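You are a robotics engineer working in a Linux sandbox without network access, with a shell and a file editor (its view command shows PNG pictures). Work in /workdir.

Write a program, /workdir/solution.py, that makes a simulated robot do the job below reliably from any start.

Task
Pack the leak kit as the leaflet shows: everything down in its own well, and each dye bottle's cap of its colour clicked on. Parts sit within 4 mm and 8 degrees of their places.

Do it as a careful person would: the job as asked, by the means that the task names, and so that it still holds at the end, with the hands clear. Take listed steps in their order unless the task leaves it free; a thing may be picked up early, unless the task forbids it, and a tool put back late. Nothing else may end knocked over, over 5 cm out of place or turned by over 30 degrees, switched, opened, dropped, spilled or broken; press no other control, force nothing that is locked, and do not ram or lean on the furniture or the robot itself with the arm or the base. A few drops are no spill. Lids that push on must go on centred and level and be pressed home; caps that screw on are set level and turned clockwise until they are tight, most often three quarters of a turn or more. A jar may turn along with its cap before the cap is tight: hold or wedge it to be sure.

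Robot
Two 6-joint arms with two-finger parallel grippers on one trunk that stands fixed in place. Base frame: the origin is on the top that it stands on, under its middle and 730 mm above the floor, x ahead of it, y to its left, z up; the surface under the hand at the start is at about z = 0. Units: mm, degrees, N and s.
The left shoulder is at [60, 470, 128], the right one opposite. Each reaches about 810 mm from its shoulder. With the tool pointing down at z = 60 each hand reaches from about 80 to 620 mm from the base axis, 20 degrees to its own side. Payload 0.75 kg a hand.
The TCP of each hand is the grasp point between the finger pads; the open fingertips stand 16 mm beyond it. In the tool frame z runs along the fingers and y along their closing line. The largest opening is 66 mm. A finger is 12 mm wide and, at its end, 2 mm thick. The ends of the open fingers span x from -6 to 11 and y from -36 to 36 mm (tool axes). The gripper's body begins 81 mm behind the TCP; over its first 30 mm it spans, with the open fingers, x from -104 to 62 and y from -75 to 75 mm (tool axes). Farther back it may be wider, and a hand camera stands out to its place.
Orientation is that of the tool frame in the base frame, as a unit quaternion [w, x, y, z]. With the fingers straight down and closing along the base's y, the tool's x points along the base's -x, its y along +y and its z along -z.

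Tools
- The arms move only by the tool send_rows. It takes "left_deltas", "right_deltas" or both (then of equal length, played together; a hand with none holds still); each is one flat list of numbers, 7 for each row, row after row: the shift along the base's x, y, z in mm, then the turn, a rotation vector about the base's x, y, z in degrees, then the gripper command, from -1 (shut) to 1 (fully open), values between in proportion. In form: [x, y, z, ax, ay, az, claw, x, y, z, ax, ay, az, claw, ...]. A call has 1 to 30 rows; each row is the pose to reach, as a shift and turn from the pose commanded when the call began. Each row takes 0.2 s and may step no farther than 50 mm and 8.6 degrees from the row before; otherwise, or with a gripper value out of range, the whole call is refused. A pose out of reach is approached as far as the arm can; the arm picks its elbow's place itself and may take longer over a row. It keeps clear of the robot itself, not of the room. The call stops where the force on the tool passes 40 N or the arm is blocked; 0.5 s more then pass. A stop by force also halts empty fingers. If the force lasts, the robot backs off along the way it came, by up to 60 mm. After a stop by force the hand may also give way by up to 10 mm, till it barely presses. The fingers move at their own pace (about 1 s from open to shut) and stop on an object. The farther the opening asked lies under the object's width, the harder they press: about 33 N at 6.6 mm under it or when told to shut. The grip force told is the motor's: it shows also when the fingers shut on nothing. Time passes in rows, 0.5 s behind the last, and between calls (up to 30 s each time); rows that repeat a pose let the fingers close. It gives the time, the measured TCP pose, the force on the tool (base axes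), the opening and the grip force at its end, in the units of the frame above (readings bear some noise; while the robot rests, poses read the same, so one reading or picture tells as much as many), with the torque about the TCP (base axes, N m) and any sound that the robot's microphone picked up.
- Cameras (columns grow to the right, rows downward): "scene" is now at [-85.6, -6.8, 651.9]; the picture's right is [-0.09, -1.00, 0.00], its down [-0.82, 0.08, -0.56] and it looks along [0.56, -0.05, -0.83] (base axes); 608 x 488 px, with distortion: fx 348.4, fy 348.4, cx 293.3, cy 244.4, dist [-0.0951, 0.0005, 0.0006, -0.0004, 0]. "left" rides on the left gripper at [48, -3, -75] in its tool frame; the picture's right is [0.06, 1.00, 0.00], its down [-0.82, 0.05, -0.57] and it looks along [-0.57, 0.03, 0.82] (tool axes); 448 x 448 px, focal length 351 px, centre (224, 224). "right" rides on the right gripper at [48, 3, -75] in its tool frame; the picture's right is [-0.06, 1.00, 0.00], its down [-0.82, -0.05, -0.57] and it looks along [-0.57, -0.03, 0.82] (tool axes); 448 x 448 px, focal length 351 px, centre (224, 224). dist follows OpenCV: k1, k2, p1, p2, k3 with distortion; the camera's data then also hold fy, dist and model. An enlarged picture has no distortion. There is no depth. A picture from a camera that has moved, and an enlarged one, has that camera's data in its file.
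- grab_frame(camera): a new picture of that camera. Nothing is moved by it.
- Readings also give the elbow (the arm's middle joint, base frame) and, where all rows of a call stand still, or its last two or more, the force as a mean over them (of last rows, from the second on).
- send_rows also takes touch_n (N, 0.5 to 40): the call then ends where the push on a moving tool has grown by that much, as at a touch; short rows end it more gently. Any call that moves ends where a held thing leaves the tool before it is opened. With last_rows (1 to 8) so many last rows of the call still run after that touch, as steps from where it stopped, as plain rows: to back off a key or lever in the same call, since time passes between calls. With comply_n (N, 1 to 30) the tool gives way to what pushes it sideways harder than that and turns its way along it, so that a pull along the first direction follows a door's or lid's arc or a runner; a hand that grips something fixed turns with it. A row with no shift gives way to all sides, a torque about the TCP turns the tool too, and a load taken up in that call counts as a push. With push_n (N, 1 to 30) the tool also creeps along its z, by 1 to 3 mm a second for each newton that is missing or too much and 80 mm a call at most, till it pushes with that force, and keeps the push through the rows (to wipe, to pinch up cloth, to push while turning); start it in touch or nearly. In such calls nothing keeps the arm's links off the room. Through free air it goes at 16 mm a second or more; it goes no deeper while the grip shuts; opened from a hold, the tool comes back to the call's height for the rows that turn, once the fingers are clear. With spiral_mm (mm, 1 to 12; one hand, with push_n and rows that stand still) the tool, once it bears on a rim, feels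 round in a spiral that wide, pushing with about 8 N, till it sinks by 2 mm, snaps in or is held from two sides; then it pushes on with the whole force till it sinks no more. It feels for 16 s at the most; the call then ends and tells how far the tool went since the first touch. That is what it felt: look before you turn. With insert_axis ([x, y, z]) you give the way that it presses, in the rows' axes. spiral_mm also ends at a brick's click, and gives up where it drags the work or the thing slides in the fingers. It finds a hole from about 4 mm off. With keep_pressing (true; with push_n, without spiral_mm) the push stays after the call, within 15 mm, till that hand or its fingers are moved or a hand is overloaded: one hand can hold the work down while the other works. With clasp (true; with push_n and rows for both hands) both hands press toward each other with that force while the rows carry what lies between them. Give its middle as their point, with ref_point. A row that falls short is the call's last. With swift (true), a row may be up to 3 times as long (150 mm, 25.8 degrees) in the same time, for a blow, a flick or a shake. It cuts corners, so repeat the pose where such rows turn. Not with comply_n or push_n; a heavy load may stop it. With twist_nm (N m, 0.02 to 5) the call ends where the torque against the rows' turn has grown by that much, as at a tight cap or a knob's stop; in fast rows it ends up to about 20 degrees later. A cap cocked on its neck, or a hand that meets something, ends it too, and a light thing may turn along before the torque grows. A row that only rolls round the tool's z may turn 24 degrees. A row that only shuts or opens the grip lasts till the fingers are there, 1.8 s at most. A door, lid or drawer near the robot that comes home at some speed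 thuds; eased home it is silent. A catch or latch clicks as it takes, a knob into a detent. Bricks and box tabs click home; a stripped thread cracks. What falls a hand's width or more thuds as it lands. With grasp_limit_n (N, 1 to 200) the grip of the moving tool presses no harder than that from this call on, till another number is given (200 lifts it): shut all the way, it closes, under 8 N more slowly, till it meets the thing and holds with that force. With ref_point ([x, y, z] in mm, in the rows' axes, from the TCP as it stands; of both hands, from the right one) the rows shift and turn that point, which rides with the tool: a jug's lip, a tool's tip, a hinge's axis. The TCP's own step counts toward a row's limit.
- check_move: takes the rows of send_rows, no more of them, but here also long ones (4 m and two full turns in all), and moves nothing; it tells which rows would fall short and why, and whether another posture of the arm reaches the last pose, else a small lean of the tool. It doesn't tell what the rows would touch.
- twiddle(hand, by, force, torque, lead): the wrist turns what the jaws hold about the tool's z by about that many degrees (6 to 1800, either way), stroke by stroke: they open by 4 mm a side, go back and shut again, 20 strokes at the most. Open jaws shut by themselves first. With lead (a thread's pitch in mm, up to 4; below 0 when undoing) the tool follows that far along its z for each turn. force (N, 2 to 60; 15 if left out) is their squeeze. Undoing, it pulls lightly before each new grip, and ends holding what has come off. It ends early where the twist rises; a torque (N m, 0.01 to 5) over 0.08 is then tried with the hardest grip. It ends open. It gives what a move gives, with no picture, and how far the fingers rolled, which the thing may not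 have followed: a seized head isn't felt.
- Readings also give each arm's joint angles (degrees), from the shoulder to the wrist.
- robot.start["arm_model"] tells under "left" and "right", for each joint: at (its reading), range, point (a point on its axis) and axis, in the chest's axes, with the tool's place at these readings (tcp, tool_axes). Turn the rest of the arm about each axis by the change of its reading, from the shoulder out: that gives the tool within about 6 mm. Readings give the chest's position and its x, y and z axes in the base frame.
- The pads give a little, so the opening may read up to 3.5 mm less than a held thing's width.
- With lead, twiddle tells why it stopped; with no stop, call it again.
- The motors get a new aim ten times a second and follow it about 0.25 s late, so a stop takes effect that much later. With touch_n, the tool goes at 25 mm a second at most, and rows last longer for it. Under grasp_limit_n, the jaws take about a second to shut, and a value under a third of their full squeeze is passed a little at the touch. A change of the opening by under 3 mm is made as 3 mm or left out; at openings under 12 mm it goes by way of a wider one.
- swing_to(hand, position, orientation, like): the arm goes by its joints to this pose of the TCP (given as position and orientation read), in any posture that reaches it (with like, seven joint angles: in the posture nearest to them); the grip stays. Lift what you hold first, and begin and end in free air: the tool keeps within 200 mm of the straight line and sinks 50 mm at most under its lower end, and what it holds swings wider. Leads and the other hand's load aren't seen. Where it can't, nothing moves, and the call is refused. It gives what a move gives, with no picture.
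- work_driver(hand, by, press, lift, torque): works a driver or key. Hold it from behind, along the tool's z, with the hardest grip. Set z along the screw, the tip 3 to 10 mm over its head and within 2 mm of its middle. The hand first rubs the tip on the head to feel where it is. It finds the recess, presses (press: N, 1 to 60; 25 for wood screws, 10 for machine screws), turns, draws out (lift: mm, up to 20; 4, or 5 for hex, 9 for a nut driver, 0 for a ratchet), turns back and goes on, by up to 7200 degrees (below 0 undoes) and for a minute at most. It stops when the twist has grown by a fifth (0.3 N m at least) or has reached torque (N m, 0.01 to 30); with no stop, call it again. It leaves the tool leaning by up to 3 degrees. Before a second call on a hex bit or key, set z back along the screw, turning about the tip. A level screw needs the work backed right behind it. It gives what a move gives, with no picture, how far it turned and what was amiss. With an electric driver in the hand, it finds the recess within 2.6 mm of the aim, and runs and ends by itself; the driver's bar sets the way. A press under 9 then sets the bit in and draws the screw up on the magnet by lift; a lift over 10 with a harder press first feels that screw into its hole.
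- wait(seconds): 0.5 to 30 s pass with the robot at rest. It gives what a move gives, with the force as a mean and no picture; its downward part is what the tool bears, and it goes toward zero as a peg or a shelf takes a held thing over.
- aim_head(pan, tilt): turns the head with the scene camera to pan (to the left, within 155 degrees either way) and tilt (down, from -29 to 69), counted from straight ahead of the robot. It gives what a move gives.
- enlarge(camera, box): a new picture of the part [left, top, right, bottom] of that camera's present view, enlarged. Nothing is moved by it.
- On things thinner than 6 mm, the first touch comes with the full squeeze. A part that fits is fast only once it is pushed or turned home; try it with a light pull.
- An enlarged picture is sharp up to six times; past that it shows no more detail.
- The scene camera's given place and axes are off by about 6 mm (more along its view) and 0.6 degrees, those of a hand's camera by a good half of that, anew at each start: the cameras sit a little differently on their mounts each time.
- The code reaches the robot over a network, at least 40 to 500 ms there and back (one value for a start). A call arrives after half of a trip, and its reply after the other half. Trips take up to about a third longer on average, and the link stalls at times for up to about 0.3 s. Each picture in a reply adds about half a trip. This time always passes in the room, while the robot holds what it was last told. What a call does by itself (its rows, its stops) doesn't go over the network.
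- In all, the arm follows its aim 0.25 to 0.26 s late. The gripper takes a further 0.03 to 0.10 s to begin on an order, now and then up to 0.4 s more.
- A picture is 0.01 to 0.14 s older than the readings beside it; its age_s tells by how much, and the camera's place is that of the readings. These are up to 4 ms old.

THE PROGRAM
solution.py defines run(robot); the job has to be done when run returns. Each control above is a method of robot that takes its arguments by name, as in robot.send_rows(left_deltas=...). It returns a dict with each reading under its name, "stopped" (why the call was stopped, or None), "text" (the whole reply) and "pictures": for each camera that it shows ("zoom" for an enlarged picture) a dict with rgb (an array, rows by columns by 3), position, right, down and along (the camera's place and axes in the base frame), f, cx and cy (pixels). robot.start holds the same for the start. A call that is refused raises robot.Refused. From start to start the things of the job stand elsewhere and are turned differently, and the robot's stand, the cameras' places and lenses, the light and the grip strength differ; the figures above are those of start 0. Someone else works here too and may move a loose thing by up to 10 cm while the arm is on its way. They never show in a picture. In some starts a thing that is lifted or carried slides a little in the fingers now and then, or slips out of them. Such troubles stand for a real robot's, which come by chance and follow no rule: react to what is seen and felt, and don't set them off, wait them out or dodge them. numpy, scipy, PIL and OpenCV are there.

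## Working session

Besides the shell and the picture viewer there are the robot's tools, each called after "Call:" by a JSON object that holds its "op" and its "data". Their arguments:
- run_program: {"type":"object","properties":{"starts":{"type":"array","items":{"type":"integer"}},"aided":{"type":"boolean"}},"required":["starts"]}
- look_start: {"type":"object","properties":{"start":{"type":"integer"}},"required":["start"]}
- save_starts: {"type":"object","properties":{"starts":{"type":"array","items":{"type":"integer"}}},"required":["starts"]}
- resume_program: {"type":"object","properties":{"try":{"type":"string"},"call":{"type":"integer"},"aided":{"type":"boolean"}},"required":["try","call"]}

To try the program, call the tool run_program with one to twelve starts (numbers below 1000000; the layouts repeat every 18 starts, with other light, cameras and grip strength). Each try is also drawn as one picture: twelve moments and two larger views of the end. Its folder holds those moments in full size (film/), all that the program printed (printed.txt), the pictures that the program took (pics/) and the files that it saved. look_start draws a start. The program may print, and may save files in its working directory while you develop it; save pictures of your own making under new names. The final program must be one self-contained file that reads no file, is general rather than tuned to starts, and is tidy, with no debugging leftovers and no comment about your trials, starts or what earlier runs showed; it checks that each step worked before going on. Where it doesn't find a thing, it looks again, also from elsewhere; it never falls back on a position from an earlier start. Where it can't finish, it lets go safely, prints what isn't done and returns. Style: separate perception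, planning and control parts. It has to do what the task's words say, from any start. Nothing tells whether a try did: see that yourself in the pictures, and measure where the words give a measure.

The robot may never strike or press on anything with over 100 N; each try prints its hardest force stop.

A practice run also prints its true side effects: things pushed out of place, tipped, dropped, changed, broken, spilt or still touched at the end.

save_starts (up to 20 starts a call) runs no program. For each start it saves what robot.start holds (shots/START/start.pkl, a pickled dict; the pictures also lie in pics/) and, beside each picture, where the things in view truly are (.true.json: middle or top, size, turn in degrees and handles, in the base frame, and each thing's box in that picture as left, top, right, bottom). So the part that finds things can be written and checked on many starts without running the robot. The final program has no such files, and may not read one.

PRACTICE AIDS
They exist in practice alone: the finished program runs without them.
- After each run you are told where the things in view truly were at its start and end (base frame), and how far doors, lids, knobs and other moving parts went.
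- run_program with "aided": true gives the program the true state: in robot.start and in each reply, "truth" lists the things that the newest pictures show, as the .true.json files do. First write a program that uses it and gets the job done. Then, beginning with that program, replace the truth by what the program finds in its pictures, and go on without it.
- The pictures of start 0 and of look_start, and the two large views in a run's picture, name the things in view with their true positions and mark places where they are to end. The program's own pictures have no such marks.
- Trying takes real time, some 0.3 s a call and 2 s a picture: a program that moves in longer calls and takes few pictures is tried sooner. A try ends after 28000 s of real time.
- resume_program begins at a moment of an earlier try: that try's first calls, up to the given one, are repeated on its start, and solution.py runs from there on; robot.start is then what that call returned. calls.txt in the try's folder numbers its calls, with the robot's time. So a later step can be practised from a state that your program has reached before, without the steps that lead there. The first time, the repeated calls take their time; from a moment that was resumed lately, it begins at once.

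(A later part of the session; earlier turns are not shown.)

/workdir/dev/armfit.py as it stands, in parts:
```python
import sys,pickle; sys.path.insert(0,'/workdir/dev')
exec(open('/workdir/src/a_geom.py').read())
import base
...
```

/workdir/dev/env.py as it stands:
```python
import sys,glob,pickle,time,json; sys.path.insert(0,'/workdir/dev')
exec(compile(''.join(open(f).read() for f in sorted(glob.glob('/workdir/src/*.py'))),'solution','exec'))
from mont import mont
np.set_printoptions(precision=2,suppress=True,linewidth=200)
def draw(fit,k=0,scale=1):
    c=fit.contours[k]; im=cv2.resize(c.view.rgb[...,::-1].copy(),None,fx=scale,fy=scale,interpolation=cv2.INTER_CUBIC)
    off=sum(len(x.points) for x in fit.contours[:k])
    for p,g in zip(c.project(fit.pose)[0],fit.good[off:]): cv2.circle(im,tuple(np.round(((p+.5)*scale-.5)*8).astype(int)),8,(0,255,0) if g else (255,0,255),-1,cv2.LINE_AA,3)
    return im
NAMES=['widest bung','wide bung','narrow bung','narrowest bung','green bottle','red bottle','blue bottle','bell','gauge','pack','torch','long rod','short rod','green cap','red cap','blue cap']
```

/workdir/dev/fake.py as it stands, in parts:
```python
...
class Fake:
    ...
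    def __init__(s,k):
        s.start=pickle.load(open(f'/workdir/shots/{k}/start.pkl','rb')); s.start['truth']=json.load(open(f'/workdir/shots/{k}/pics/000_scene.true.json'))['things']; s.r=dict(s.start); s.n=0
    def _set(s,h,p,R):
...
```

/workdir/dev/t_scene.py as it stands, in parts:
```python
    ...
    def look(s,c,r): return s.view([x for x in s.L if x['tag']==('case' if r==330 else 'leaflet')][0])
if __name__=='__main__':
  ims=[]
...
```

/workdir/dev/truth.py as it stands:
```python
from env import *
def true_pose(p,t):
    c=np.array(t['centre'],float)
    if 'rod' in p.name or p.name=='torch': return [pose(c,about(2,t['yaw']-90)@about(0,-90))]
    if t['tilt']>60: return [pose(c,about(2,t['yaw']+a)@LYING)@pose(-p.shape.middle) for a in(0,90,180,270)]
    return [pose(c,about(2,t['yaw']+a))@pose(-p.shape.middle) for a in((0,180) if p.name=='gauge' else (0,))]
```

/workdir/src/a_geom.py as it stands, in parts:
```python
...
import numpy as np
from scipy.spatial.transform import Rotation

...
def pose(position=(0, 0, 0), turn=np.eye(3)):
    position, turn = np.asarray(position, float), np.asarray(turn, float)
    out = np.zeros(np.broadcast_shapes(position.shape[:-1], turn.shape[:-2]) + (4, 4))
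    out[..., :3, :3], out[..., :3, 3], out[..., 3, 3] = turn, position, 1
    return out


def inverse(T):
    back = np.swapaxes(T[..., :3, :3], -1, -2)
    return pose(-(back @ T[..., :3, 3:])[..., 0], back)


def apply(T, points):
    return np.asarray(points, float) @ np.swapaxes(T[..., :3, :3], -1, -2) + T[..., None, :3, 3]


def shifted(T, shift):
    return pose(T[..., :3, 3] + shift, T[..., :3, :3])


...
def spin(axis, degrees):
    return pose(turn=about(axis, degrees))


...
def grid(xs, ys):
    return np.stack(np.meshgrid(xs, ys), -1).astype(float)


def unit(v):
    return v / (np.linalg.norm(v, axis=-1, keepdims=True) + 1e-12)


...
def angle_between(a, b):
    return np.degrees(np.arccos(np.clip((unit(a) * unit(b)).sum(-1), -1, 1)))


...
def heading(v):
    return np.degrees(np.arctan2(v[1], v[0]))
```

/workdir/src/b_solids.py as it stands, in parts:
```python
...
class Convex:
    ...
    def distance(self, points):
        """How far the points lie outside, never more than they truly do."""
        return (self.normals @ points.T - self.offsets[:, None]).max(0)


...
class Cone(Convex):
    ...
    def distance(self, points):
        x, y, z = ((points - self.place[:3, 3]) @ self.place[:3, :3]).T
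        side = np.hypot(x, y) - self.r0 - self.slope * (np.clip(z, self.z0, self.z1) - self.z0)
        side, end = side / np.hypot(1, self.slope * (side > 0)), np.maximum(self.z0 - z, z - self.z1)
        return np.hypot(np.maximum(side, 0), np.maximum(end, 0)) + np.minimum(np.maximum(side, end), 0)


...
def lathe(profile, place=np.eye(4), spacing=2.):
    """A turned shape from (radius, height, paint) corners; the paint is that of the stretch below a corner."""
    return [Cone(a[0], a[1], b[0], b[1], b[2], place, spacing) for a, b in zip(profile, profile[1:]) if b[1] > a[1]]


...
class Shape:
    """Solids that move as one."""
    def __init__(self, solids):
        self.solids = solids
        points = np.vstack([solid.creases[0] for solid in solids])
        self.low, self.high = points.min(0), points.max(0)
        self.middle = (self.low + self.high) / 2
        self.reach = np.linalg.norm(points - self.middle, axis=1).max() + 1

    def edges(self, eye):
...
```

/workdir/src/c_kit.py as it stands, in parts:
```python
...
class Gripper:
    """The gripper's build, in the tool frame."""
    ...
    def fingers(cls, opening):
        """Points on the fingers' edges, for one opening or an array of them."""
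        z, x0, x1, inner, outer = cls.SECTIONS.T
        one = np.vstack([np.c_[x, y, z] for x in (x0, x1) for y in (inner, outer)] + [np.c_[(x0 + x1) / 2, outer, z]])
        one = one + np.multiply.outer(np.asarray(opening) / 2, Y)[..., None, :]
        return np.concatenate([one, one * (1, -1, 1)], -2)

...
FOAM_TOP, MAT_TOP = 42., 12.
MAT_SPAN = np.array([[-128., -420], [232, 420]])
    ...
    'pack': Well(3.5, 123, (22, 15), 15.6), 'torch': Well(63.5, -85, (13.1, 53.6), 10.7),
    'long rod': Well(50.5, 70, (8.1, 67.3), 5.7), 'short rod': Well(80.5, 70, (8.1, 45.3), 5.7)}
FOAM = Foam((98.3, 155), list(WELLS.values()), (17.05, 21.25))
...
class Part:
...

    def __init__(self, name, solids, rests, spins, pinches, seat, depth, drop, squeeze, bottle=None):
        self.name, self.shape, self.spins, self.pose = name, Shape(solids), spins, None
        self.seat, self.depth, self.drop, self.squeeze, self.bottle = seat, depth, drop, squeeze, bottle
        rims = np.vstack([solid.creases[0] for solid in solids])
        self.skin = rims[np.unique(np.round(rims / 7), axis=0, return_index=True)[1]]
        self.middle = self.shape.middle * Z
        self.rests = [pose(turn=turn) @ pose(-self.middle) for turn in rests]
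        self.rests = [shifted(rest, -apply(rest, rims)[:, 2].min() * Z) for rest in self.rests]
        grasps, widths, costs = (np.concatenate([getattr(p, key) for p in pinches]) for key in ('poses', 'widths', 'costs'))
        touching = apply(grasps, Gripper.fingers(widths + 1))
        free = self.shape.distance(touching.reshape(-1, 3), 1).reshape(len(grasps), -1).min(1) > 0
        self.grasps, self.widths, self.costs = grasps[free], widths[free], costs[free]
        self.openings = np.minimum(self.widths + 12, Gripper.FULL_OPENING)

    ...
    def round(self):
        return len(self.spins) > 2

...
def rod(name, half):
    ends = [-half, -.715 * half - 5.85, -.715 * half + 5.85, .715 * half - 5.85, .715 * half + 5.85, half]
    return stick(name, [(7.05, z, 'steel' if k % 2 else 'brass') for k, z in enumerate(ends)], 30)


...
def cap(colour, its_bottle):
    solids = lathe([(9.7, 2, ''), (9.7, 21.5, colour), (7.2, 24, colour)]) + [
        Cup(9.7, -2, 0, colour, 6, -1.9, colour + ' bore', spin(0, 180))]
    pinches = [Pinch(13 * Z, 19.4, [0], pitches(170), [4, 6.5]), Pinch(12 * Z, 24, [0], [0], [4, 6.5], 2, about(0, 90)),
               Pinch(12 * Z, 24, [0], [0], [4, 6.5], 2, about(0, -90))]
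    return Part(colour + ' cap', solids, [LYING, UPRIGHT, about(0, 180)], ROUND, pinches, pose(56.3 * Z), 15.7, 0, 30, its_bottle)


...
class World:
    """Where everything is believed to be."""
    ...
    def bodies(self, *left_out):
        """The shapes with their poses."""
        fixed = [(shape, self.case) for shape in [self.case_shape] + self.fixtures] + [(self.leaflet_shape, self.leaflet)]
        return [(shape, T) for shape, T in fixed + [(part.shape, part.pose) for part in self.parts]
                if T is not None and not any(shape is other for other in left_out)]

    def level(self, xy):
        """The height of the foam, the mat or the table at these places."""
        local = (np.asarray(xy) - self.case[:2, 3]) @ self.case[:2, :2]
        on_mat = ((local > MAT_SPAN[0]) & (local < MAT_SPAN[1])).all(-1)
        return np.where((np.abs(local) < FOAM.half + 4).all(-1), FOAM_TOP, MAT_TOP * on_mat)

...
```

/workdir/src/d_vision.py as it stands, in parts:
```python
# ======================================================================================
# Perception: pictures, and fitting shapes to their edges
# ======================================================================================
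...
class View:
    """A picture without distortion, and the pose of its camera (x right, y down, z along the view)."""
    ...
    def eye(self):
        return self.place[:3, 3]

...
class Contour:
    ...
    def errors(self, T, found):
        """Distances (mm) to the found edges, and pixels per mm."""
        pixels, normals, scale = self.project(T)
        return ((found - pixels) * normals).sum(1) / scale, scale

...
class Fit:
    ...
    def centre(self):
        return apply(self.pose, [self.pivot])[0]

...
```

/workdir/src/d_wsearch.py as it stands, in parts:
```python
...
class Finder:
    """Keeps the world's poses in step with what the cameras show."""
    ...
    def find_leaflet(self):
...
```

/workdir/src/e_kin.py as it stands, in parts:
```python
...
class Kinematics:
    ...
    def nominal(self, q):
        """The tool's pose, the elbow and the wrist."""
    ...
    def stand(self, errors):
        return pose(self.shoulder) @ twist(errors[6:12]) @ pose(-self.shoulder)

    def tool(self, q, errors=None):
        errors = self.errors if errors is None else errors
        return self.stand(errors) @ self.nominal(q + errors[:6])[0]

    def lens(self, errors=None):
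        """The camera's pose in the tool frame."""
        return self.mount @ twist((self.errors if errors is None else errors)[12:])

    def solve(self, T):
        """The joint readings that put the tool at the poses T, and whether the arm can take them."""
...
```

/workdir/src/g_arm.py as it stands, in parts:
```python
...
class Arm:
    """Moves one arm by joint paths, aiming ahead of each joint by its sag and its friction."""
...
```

```bash
cd /workdir
cat > src/f_plan.py <<'E'


# ======================================================================================
# Planning: clearance, routes, and the choice of arm, grasp and stopover
# ======================================================================================

class Space:
    """The free space round one arm."""

    ENOUGH = 22.
    FINGER_MARGINS = np.tile(1 + (Gripper.TIP[2] - Gripper.SECTIONS[:, 0]) / 14, 10)
    STAND = Shape(lathe([(115, -128, ''), (115, -50, 'finger'), (60, -50, ''), (60, 40, 'finger')], spacing=30))

    def __init__(self, world, kin):
        self.world, self.kin = world, kin

    def gaps(self, q, opening, left_out=(), held=None):
        """The least room (mm) round the arm in each posture; held is a part with its pose in the tool frame."""
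        T, elbow, wrist = self.kin.limbs(q)
        shares = np.linspace(0, 1, 7)[:, None]
        links = [self.kin.shoulder + (elbow - self.kin.shoulder)[:, None] * shares[3:],
                 elbow[:, None] + (wrist - elbow)[:, None] * shares[1:]]
        points = [apply(T, Gripper.fingers(opening)), apply(T, Gripper.BALLS[:, :3])] + links
        radii = [self.FINGER_MARGINS, Gripper.BALLS[:, 3], np.full(10, 50.)]
        if held:
            points, radii = points + [apply(T @ held[1], held[0].skin)], radii + [np.ones(len(held[0].skin))]
        points, radii = np.concatenate(points, 1).reshape(-1, 3), np.tile(np.concatenate(radii), len(q))
        low, high, room = points - radii[:, None], points + radii[:, None], np.full(len(points), self.ENOUGH)
        for shape, place in self.world.bodies(*left_out) + [(self.STAND, pose(self.kin.shoulder))]:
            corners = apply(place, shape.corners)
            near = np.flatnonzero(low[:, 2] < corners[:, 2].max() + self.ENOUGH)
            for k in (1, 0):
                near = near[(low[near, k] < corners[:, k].max() + self.ENOUGH) & (high[near, k] > corners[:, k].min() - self.ENOUGH)]
            if len(near):
                away = shape.distance((points[near] - place[:3, 3]) @ place[:3, :3], radii[near] + self.ENOUGH)
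                room[near] = np.minimum(room[near], away - radii[near])
        return room.reshape(len(q), -1).min(1)

    def route(self, start, goal, opening, left_out=(), held=None, margin=14.):
        """The corners of a short free path between two postures, or None."""
        nodes = [start, goal]
        for q in (start, goal):
            T = self.kin.tool(q)
            ways = np.array([Z, unit(Z - T[:3, 2]), -T[:3, 2]])
            raised, ok = self.kin.solve(shifted(T, np.vstack([ways * 35, ways * 80])))
            nodes += list(raised[ok]) + [q - (0, lift, 0, 0, 0, 0) for lift in (7, 15, 28)]
        random = np.random.default_rng(0)
        between = start + (goal - start) * random.uniform(-.1, 1.1, (40, 6)) + random.normal(size=(40, 6)) * (8, 6, 10, 10, 12, 0)
        nodes = np.vstack([nodes, between - np.outer(random.uniform(0, 35, 40), np.eye(6)[1])])
        nodes[2:] = np.clip(nodes[2:], self.kin.LOW, self.kin.HIGH)
        room = self.gaps(nodes, opening, left_out, held)
        ends = self.kin.tool(nodes[:2])[:, :3, 3]

        def needed(q):
            gone = np.linalg.norm(self.kin.tool(q)[:, None, :3, 3] - ends, axis=-1)
            return np.minimum(margin, (np.minimum(room[:2], margin) - 1.5 + .2 * gone).min(1))

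        nodes = nodes[room > needed(nodes)]
        lengths = np.linalg.norm((nodes[:, None] - nodes) * (8, 8, 6, 3, 3, 2), axis=-1)
        costs, checked = lengths + 25, set()
        for _ in range(200):
            before = dijkstra(costs, indices=0, return_predecessors=True)[1]
            if before[1] < 0:
                return None
            path = [1]
            while path[0] != 0:
                path.insert(0, before[path[0]])
            for a, b in zip(path, path[1:]):
                q = np.linspace(nodes[a], nodes[b], int(lengths[a, b] / 12) + 3)
                if (a, b) not in checked and (self.gaps(q, opening, left_out, held) < needed(q)).any():
                    costs[a, b] = costs[b, a] = 0
                    break
                checked.add((a, b))
            else:
                return nodes[path[1:]]
        return None

    def strain(self, T):
        """The postures for these tool poses, and how awkward they are (inf where the arm can't take them)."""
        q, ok = self.kin.solve(T)
        spare = np.minimum(q - self.kin.LOW, self.kin.HIGH - q)
        cost = (np.maximum(1 - spare / (5, 5, 20, 10, 12, 10), 0) ** 2).sum(-1) * 3
        return q, np.where(ok, cost, np.inf)


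class Move:
    """One carry of a part: by which arm, with which grasp (tool in the part's frame), and where to."""

    def __init__(self, arm, grasp, width, opening, stopover, cost):
        self.arm, self.grasp, self.width, self.opening, self.stopover, self.cost = arm, grasp, width, opening, stopover, cost


class Planner:
    """Chooses how a part gets to its seat: in one carry, or with a stopover on the mat for a new grasp."""

    BACK, RISE, LET_GO = 60., 25., 9.

    def __init__(self, world, spaces):
        self.world, self.spaces = world, spaces

    def reach(self, arm, tools, rise, back):
        """Postures at each tool pose, above it and behind it, and a cost that knows nothing of obstacles."""
        space = self.spaces[arm]
        q, strain = space.strain(np.stack([tools, shifted(tools, rise * Z), tools @ pose(-back * Z)]))
        tilt, sight = angle_between(tools[..., :3, 2], -Z), angle_between((tools @ space.kin.mount)[..., :3, 2], -Z)
        cost = strain.max(0) + (tilt / 40) ** 2 + 3 * tools[..., 2, 1] ** 2 + (np.maximum(sight - 45, 0) / 25) ** 2
        return q, np.where((np.ptp(q, axis=0).max(-1) < 45) & (tilt < 88), cost, np.inf)

    def rate(self, arm, part, T, grasps, openings, rise, back, slack):
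        """The cost of each grasp on a part at pose T, for each of its spins; the fingers are that far open."""
        tools = T @ part.spins[:, None] @ grasps
        q, cost = self.reach(arm, tools, rise, back)
        openings = np.broadcast_to(openings, cost.shape)
        room = np.full(cost.shape, Space.ENOUGH)
        for postures, spare in zip(q, (0, 0, 3)):
            ok = np.isfinite(cost)
            if ok.any():
                room[ok] = np.minimum(room[ok], self.spaces[arm].gaps(postures[ok], openings[ok], [part.shape]) - spare)
                cost[room < -slack] = np.inf
        return cost + 4 * np.exp(-np.maximum(room, -5) / 2.5), tools

    def picks(self, arm, part, T, slack, chosen=slice(None)):
        return self.rate(arm, part, T, part.grasps[chosen], part.openings[chosen], self.RISE, self.BACK, slack)[0]

    def places(self, arm, part, T, depth, grasps, widths, slack):
        """For each grasp the least cost of setting the part down at T, the tool's pose then, and how far above T."""
        best = np.full(len(grasps), np.inf), np.zeros((len(grasps), 4, 4)), np.zeros(len(grasps))
        for lift in sorted({0, part.drop / 3, 2 * part.drop / 3, part.drop}) if depth else [0]:
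            todo = np.flatnonzero(best[0] > .3 * lift + 2)
            cost, tools = self.rate(arm, part, shifted(T, lift * Z), grasps[todo], np.minimum(
                widths[todo] + self.LET_GO, Gripper.FULL_OPENING), depth - lift + 18, 35, slack)
            spins, least = cost.argmin(0), cost.min(0) + .3 * lift
            better = least < best[0][todo]
            for column, values in zip(best, (least, tools[spins, np.arange(len(todo))], np.full(len(todo), lift))):
                column[todo[better]] = values[better]
        return best

    def spots(self, part):
        """Free places on the mat, where the part can rest with room round it."""
        world, radius = self.world, part.shape.reach
        local = grid(np.arange(MAT_SPAN[0, 0] + 32, MAT_SPAN[1, 0] - 60, 24), np.arange(-360, 361, 24)).reshape(-1, 2)
        spots = apply(world.case, np.insert(local, 2, MAT_TOP - FOAM_TOP, 1))
        room = np.full(len(spots), 60.)
        for shape, T in world.bodies(part.shape, *world.fixtures[:2]):
            room = np.minimum(room, shape.distance(apply(inverse(T), spots + 8 * Z), 60))
        return spots[room > min(radius, 52) + 7]

    def plan(self, part, slack=0., shunned=None):
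        """The first move of the cheapest way to the part's seat, or None. shunned: extra costs for each arm's grasps."""
        seat, starts, ends = self.world.seat(part), {}, {}
        for arm in self.spaces:
            starts[arm] = self.picks(arm, part, part.pose, slack) + part.costs + (shunned[arm] if shunned else 0)
            ends[arm] = self.places(arm, part, seat, part.depth, part.grasps, part.widths, slack)[0]

        def first_move(arm, costs, stopover, rest=0.):
            turn, k = np.unravel_index((starts[arm] + costs).argmin(), starts[arm].shape)
            return Move(arm, part.spins[turn] @ part.grasps[k], part.widths[k], part.openings[k], stopover,
                        starts[arm][turn, k] + costs[k] + rest)

        best = min((first_move(arm, ends[arm], None) for arm in self.spaces), key=lambda move: move.cost)
        if best.cost > self.STOPOVER + 3:
            firsts = {arm: starts[arm].min(0) for arm in self.spaces}
            lasts = {arm: ends[arm] + part.costs for arm in self.spaces}
            for T, bound in self.stopovers(part, firsts, lasts):
                if bound + self.STOPOVER + 1 > best.cost:
                    break
                onward = min(self.linked(arm, part, T, lasts[arm], slack, True).min() for arm in self.spaces)
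                for arm in self.spaces if np.isfinite(onward) else ():
                    move = first_move(arm, self.linked(arm, part, T, 0 * firsts[arm], slack, False), T, onward + self.STOPOVER)
                    best = min(best, move, key=lambda move: move.cost)
        return best if np.isfinite(best.cost) else None

    STOPOVER = 9.

    def linked(self, arm, part, T, costs, slack, picking):
        """These costs of the grasps, raised by those of taking the part from T or of setting it down there."""
        costs, ok = costs.copy(), np.flatnonzero(np.isfinite(costs))
        if len(ok):
            costs[ok] += (self.picks(arm, part, T, slack, ok).min(0) if picking else
                          self.places(arm, part, T, 0, part.grasps[ok], part.widths[ok], slack)[0])
        return np.where(np.isfinite(costs), costs, np.inf)

    def stopovers(self, part, firsts, lasts, count=40):
        """Poses to rest the part in, the most promising first, each with a lower bound of its cost."""
        spots, found = self.spots(part), []
        for rest in part.steady:
            upright = abs(rest[2, 2]) > .99
            yaws = [0] if upright and part.round else np.arange(0, 180 if upright and len(part.spins) == 2 else 360, 30)
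            poses = (pose(spots)[:, None] @ spin(2, yaws) @ rest).reshape(-1, 4, 4)
            bounds = np.zeros(len(poses))
            for costs in (firsts, lasts):
                alive, least = np.flatnonzero(np.isfinite(bounds)), np.full(len(poses), np.inf)
                for arm, cost in costs.items():
                    few = np.argsort(cost)[:np.isfinite(cost).sum()]
                    few = few[::len(few) // 14 + 1]
                    for k in few if len(alive) else ():
                        tools = poses[alive, None] @ part.spins[::2 if part.round else 1] @ part.grasps[k]
                        down = tools[..., 2, 2] < -.3
                        reach = np.full(down.shape, np.inf)
                        reach[down] = self.reach(arm, tools[down], self.RISE, self.BACK)[1]
                        least[alive] = np.minimum(least[alive], reach.min(1) + cost[k])
                bounds += least
            found += [(T, bound) for T, bound in zip(poses, bounds) if np.isfinite(bound)]
        found.sort(key=lambda pair: pair[1])
        return found[:count // 2] + found[count // 2::len(found) // count + 1][:count // 2]
E
python3 - <<'E'
s=open('src/a_geom.py').read()
s=s.replace("from scipy.spatial","from scipy.sparse.csgraph import dijkstra\nfrom scipy.spatial")
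open('src/a_geom.py','w').write(s)
s=open('src/b_solids.py').read()
s=s.replace("        self.middle = (self.low + self.high) / 2\n","        self.middle = (self.low + self.high) / 2\n        self.corners = np.array(np.meshgrid(*zip(self.low, self.high))).reshape(3, -1).T\n")
open('src/b_solids.py','w').write(s)
s=open('src/e_kin.py').read()
s=s.replace("    def lens(self, errors=None):",'''    def limbs(self, q):
        """The tool's pose, the elbow and the wrist as they truly stand, for an array of postures."""
        stand, (T, elbow, wrist) = self.stand(self.errors), self.nominal(q + self.errors[:6])
        return stand @ T, apply(stand, elbow), apply(stand, wrist)

    def lens(self, errors=None):''')
open('src/e_kin.py','w').write(s)
s=open('src/c_kit.py').read()
s=s.replace("        grasps, widths, costs = (np.conc","        self.steady = self.rests[:steady]\n        grasps, widths, costs = (np.conc").replace("squeeze, bottle=None):","squeeze, steady=1, bottle=None):").replace("pose(56.3 * Z), 15.7, 0, 30, its_bottle)","pose(56.3 * Z), 15.7, 0, 30, 2, its_bottle)")
open('src/c_kit.py','w').write(s)
E
cat > dev/t_plan.py <<'E'
from env import *
from truth import true_pose
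class Rob: pass
def leaflet(k):
    LF={2:(193,-6,-4),4:(200,-100,-3),7:(184,85,-1.5),8:(186,-80,1.3),9:(186,-110,-2.2),13:(197,-78,11.7),14:(177,-36,1.3)}
    return LF.get(k)
def world(k):
    r=Rob(); r.start=pickle.load(open(f'/workdir/shots/{k}/start.pkl','rb'))
    T=[t for t in json.load(open(f'/workdir/shots/{k}/pics/000_scene.true.json'))['things'] if 'leaf' not in t['name']]
    W=World(); tr=dict(zip(NAMES,T)); rod=tr['long rod']['centre']; W.case=pose([rod[0]-172,rod[1]-15,42])
    pic=r.start['pictures']['scene']; K=np.array([[pic['f'],0,pic['cx']-.5],[0,pic['f'],pic['cy']-.5],[0,0,1]])
    pic=dict(pic,rgb=cv2.undistort(pic['rgb'],K,np.array(pic['dist'],float)))
    class Ov:
        fix=np.eye(4)
        def look(s,c,r): v=View(pic); v.place=s.fix@v.place; return v
    F=Finder(W,Ov()); F.find_leaflet()
    for p in W.parts:
        t=tr[p.name]; P=true_pose(p,t)
        p.pose=P[0] if t['tilt']<60 or len(P)==1 else P[(k+len(p.name))%4]
        if len(P)!=1 or t['tilt']<60: p.pose=shifted(p.pose,max(0,W.level(p.pose[:2,3])-apply(p.pose,p.skin)[:,2].min())*Z)
    arms={h:Arm(r,h) for h in('left','right')}
    return W,arms
if __name__=='__main__':
  for k in [int(a) for a in sys.argv[1:]] or range(18):
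    W,arms=world(k); P=Planner(W,{h:Space(W,a.kin) for h,a in arms.items()}); t0=time.time(); out=[]
    for p in W.parts:
        s=p.name.replace('bottle','b').replace(' bung','').replace(' cap','c').replace(' rod','')+':'
        for n in range(3):
            m=P.plan(p)
            if m is None: s+='NONE'; break
            T=p.pose@m.grasp; s+='%s%d/%.0f'%(m.arm[0],angle_between(T[:3,2],-Z),m.cost)
            if m.stopover is None: break
            p.pose=m.stopover; s+='>'
        p.pose=W.seat(p)
        if m is None or n or m.cost>10: out.append(s)
    print(k,W.case[:2,3],W.leaflet[:2,3].round(),' '.join(out),'%.0fs'%(time.time()-t0),flush=True)
E
cd dev; (timeout 500 python3 t_plan.py 0 1 2 3 > /tmp/a.txt 2>&1 &  timeout 500 python3 t_plan.py 4 5 6 7 >/tmp/b.txt 2>&1; wait); cat /tmp/a.txt /tmp/b.txt
```

```text
solution:1202: RuntimeWarning: invalid value encountered in multiply
0 [433. -70.] [188.  13.] widest:l60/16 green b:l0/12>r40/3 bluec:NONE redc:l0/22>l40/11 6s
1 [433. -70.] [158. -51.] widest:l50/10 bluec:r0/18>r30/7 redc:l10/21>l30/9 7s
2 [433. -20.] [193. -13.] long:l41/12 green b:NONE bluec:r0/18>r30/7 redc:l0/19>l50/8 greenc:r10/18>r20/6 9s
Traceback (most recent call last):
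  File "/workdir/dev/t_plan.py", line 25, in <module>
    W,arms=world(k); P=Planner(W,{h:Space(W,a.kin) for h,a in arms.items()}); t0=time.time(); out=[]
           ~~~~~^^^
  File "/workdir/dev/t_plan.py", line 18, in world
    t=tr[p.name]; P=true_pose(p,t)
      ~~^^^^^^^^
KeyError: 'blue cap'
solution:1202: RuntimeWarning: invalid value encountered in multiply
4 [483. -70.] [200. -99.] widest:NONE gauge:r20/14>r30/4 long:r41/17 short:l35/18 green b:NONE redc:NONE greenc:r45/26>r20/6 6s
5 [483. -20.] [209. -52.] long:NONE short:l35/13 green b:NONE bluec:r0/18>r30/7 redc:l10/22>l40/10 7s
6 [433.  30.] [165.  80.] green b:NONE bluec:r20/20>r30/7 redc:l0/19>l50/7 greenc:r0/18>r20/6 9s
7 [433.  80.] [179.  88.] gauge:r0/15>r40/6 redc:l10/20>l50/7 5s
```

```bash
cd /workdir; sed -i 's/self.linked(arm, part, T, 0 \* firsts\[arm\], slack, False)/self.linked(arm, part, T, np.where(np.isfinite(firsts[arm]), 0, np.inf), slack, False)/' src/f_plan.py; cd dev; python3 - <<'E'
s=open('t_plan.py').read()
s=s.replace("        t=tr[p.name]; P=true_pose(p,t)","        t=tr.get(p.name,dict(centre=[W.case[0,3]+130,W.case[1,3],22],tilt=90,yaw=0)); P=true_pose(p,t)")
s=s.replace("            if m is None: s+='NONE'; break","""            if m is None:
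                s+='NONE@%s'%p.pose[:2,3].round()
                for h in arms: s+=' %s pick %.0f/%.0f place %.0f/%.0f'%(h[0],P.picks(h,p,p.pose,0).min(),P.picks(h,p,p.pose,99).min(),P.places(h,p,W.seat(p),p.depth,p.grasps,p.widths,0)[0].min(),P.places(h,p,W.seat(p),p.depth,p.grasps,p.widths,99)[0].min())
                s='\\n    '+s+'\\n   '; break""")
open('t_plan.py','w').write(s)
E
python3 -c "
import json
print([(t['name'],t['centre']) for t in json.load(open('/workdir/shots/3/pics/000_scene.true.json'))['things']][-4:])"
(timeout 500 python3 t_plan.py 0 1 2 3 4 5 6 7 8 > /tmp/a.txt 2>&1 &  timeout 500 python3 t_plan.py 9 10 11 12 13 14 15 16 17 >/tmp/b.txt 2>&1; wait); cat /tmp/a.txt /tmp/b.txt
```

```text
[('bottle cap', [503.0, -228.0, 22.0]), ('bottle cap', [489.0, 398.0, 22.0]), ('bottle cap', [611.0, -1.0, 22.0]), ('leaflet', [201.0, 69.0, 133.0])]
0 [433. -70.] [188.  13.] widest:l60/16 green b:l0/12>r40/3 
    bluec:NONE@[652. -98.] l pick inf/inf place 1/1 r pick inf/7 place 0/0
    redc:l0/22>l40/11 5s
1 [433. -70.] [158. -51.] widest:l50/10 bluec:r0/18>r30/7 redc:l10/21>l30/9 8s
2 [433. -20.] [193. -13.] long:l41/12 
    green b:NONE@[455. 210.] l pick 0/0 place inf/22 r pick inf/inf place 0/0
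    bluec:r0/18>r30/7 redc:l0/19>l50/8 greenc:r10/18>r20/6 10s
3 [484. 235.] [206.  73.] wide:r10/11>l30/1 narrowest:r0/12>l40/3 pack:r60/26>l20/4 bell:r10/10>l20/1 short:r15/23>l20/10 
    torch:NONE@[655.  95.] l pick inf/10 place 4/4 r pick inf/inf place inf/36
    red b:r10/10>l20/1 bluec:l15/22>l30/7 redc:r45/24>l30/7 11s
4 [483. -70.] [200. -99.] 
    widest:NONE@[484. 331.] l pick 0/0 place inf/32 r pick inf/inf place 0/0
    gauge:r20/14>r30/4 long:r41/17 short:l35/18 
    green b:NONE@[383. 329.] l pick 0/0 place inf/inf r pick inf/inf place 0/0
    
    redc:NONE@[707. 182.] l pick 5/5 place inf/17 r pick inf/inf place 0/0
    greenc:r45/26>r20/6 6s
5 [483. -20.] [209. -52.] 
    long:NONE@[655.  -5.] l pick inf/33 place 4/4 r pick inf/33 place inf/9
    short:l35/13 
    green b:NONE@[643. 312.] l pick 0/0 place inf/32 r pick inf/inf place 0/0
    bluec:r0/18>r30/7 redc:l10/22>l40/10 9s
6 [433.  30.] [165.  80.] 
    green b:NONE@[645. 399.] l pick 0/0 place inf/22 r pick inf/inf place 0/0
    bluec:r20/20>r30/7 redc:l0/19>l50/7 greenc:r0/18>r20/6 9s
7 [433.  80.] [179.  88.] gauge:r0/15>r40/6 redc:l10/20>l50/7 4s
8 [433. -20.] [188. -60.] long:l41/12 
    green b:NONE@[547. 219.] l pick 0/0 place inf/22 r pick inf/inf place 0/0
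    bluec:r0/18>r30/7 greenc:r0/18>r20/6 6s
9 [433.  85.] [ 189. -118.] wide:r10/12>l30/3 narrowest:r0/10>l30/1 pack:r10/15>l30/5 bell:r0/11>l40/2 
    short:NONE@[ 572. -124.] l pick inf/40 place 3/3 r pick 4/4 place inf/33
    torch:r50/21 
    blue b:NONE@[256. 218.] l pick 1/1 place 0/0 r pick inf/30 place inf/30
    red b:r0/10>l30/1 
    bluec:NONE@[563.  73.] l pick inf/8 place 0/0 r pick inf/33 place inf/30
    
    greenc:NONE@[555. -46.] l pick inf/32 place 1/1 r pick inf/22 place 1/1
    10s
10 [433. -70.] [172. -63.] widest:l50/12 green b:l0/20>r50/11 redc:l30/12 5s
11 [433. -70.] [173. -54.] 
    green b:NONE@[608. 256.] l pick 0/0 place inf/33 r pick inf/inf place 0/0
    redc:l40/10 greenc:r10/15 5s
12 [433.  30.] [181. 100.] 
    widest:NONE@[470. 374.] l pick 0/0 place inf/30 r pick inf/inf place 0/0
    gauge:r10/13>r30/4 
    green b:NONE@[549. 270.] l pick 0/0 place inf/31 r pick inf/inf place 0/0
    
    bluec:NONE@[642. -84.] l pick inf/inf place 1/1 r pick inf/8 place 0/0
    5s
13 [483. -70.] [207. -71.] 
    widest:NONE@[379. 304.] l pick 0/0 place inf/13 r pick inf/inf place 0/0
    long:r41/17 short:l35/18 
    green b:NONE@[526. 227.] l pick 0/0 place inf/inf r pick inf/inf place 0/0
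    bluec:r10/19>r30/7 redc:l10/22>l30/10 greenc:r10/14 8s
14 [433. -70.] [186. -28.] 
    green b:NONE@[523. 256.] l pick 0/0 place inf/33 r pick inf/inf place 0/0
    redc:l10/23>l40/11 greenc:r0/18>r20/6 8s
15 [433.  30.] [166. -44.] redc:l30/21>l30/7 6s
16 [483. -70.] [250. -32.] 
    widest:NONE@[548. 206.] l pick 0/0 place inf/32 r pick inf/inf place 0/0
    long:r41/16 short:l35/18 
    green b:NONE@[664. 205.] l pick 1/1 place inf/inf r pick inf/inf place 0/0
    
    redc:NONE@[434. 323.] l pick 1/1 place inf/17 r pick inf/inf place 0/0
    
    greenc:NONE@[620. -25.] l pick inf/34 place inf/inf r pick inf/31 place 0/0
    5s
17 [483.  80.] [206.  43.] 
    narrowest:NONE@[ 619. -249.] l pick inf/inf place 0/0 r pick 0/0 place inf/14
    
    gauge:NONE@[ 409. -317.] l pick inf/inf place 2/2 r pick 0/0 place inf/17
    bell:r60/16 long:l35/10 torch:r48/11 bluec:r10/19>r30/7 redc:l0/19>l50/7 greenc:r30/22>r20/6 8s
```

```bash
cd /workdir/dev; python3 - <<'E'
s=open('t_plan.py').read()
s=s.replace("    T=[t for t in json.load(open(f'/workdir/shots/{k}/pics/000_scene.true.json'))['things'] if 'leaf' not in t['name']]\n",
"""    T=[t for t in json.load(open(f'/workdir/shots/{k}/pics/000_scene.true.json'))['things'] if 'leaf' not in t['name']]
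    if len(T)<16: T=[t for t in pickle.load(open(f'/workdir/runs/010_start{k}/log.pkl','rb'))[1]['truth'] if 'leaf' not in t['name']]
    if len(T)<16: print(k,[t['name'] for t in T])
""")
open('t_plan.py','w').write(s)
E
cat > v.py <<'E'
from t_plan import *
def why(W,sp,q,op,part):
    T,el,wr=sp.kin.limbs(q[None]); sh=np.linspace(0,1,7)[:,None]
    G=dict(finger=(apply(T[0],Gripper.fingers(op)),sp.FINGER_MARGINS),rail=(apply(T[0],Gripper.BALLS[:28,:3]),8),ball=(apply(T[0],Gripper.BALLS[28:,:3]),Gripper.BALLS[28:,3]),upper=(sp.kin.shoulder+(el[0]-sp.kin.shoulder)*sh[3:],50),fore=(el[0]+(wr[0]-el[0])*sh[1:],50))
    names={id(p.shape):p.name for p in W.parts}; names[id(W.case_shape)]='case'; names[id(W.leaflet_shape)]='leaflet'
    for n,f in zip(('mat','table','stops','cr','cr','cr'),W.fixtures): names[id(f)]=n
    R=sorted((float((s.distance(apply(inverse(P),pts),99)-r).min()),g,names[id(s)]) for g,(pts,r) in G.items() for s,P in W.bodies(part.shape))
    return ' '.join('%s-%s %.1f'%(g,n,d) for d,g,n in R[:3])
if __name__=='__main__':
  for k,name in((5,'long rod'),(4,'long rod'),(0,'blue cap'),(12,'blue cap'),(16,'green cap'),(3,'torch'),(9,'blue cap'),(9,'red cap'),(9,'green cap')):
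    W,arms=world(k); p=[p for p in W.parts if p.name==name][0]
    for o in W.parts[:W.parts.index(p)]: o.pose=W.seat(o)
    print(k,name,p.centre(),'axis %.0f'%heading(p.pose[:3,2]),arms['left'].kin.hand)
    P=Planner(W,{h:Space(W,a.kin) for h,a in arms.items()})
    fine=spin(2,np.arange(0,360,5))
    for h in arms:
        tools=p.pose@fine[:,None]@p.grasps; q,c=P.reach(h,tools,25,60); ok=np.isfinite(c)
        if not ok.any(): continue
        op=np.broadcast_to(p.widths+8,c.shape)[ok]; g=P.spaces[h].gaps(q[0][ok],op,[p.shape]); i=g.argmax(); T=tools[ok][i]
        print('  ',h,ok.sum(),'best %.1f tilt %.0f incl %.0f'%(g[i],angle_between(T[:3,2],-Z),np.degrees(np.arcsin(T[2,1]))),q[0][ok][i].round(),why(W,P.spaces[h],q[0][ok][i],op[i],p))
E
python3 v.py
```

```text
5 long rod [655.  -5.  26.] axis 90 199.71467146907358
   left 116 best -15.6 tilt 48 incl 40 [ 36.  62.  38.   8.  32. -70.] rail-case -15.6 finger-case -3.5 finger-mat -0.3
   right 182 best -6.8 tilt 45 incl -35 [ 34.  63.  33.  12.  40. -71.] rail-case -6.8 finger-case -0.4 finger-mat 0.2
4 long rod [655. -55.  26.] axis 90 199.71745041432902
   right 595 best 1.9 tilt 38 incl 25 [ 28.  61.  35.  20.  50. 103.] finger-mat 1.9 finger-cr 2.2 finger-case 4.5
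0 blue cap [640. -98.  22.] axis -179 199.81126094392175
   right 277 best 1.2 tilt 30 incl 5 [ 37.  62.  29. -15.  62.  41.] finger-mat 1.2 finger-cr 4.0 finger-table 13.2
12 blue cap [644. -96.  22.] axis -78 199.70721068604414
   right 232 best -0.8 tilt 30 incl 0 [  36.   63.   29.  -14.   61. -152.] finger-cr -0.8 ball-torch 1.2 finger-mat 2.8
16 green cap [622. -37.  22.] axis -80 199.71965351462038
   left 35 best -23.6 tilt 51 incl -35 [ 41.  66.  33.   7.  30. 123.] rail-case -23.6 finger-case -22.3 rail-long rod -8.5
   right 193 best -8.1 tilt 38 incl 25 [32. 63. 31. 24. 54. 96.] finger-case -8.1 rail-torch -6.6 finger-mat -3.3
3 torch [655. -60.  31.] axis 90 199.81213676851561
   right 662 best 4.0 tilt 36 incl -30 [ 34.  64.  27.   2.  54. -62.] finger-cr 4.0 finger-mat 4.0 finger-case 4.5
9 blue cap [ 574. -475.   22.] axis 117 199.82134520616162
   right 1011 best 5.0 tilt 0 incl 0 [  -0.   37.   72.    0.   71. -117.] finger-mat 5.0 finger-table 17.0 fore-leaflet 80.8
9 red cap [564. -54.  22.] axis 137 199.82134520616162
   left 160 best -4.0 tilt 42 incl -15 [43. 62. 34. 17. 44. -3.] finger-case -4.0 finger-short rod -2.1 finger-mat -1.7
   right 360 best -4.3 tilt 32 incl 25 [31. 59. 37. 28. 68. 63.] finger-case -4.3 finger-mat -2.7 upper-leaflet -0.0
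9 green cap [ 572. -124.   22.] axis 114 199.82134520616162
   right 542 best 1.4 tilt 30 incl 5 [24. 62. 30. 30. 83. 86.] finger-mat 1.4 finger-case 4.7 finger-cr 6.1
```

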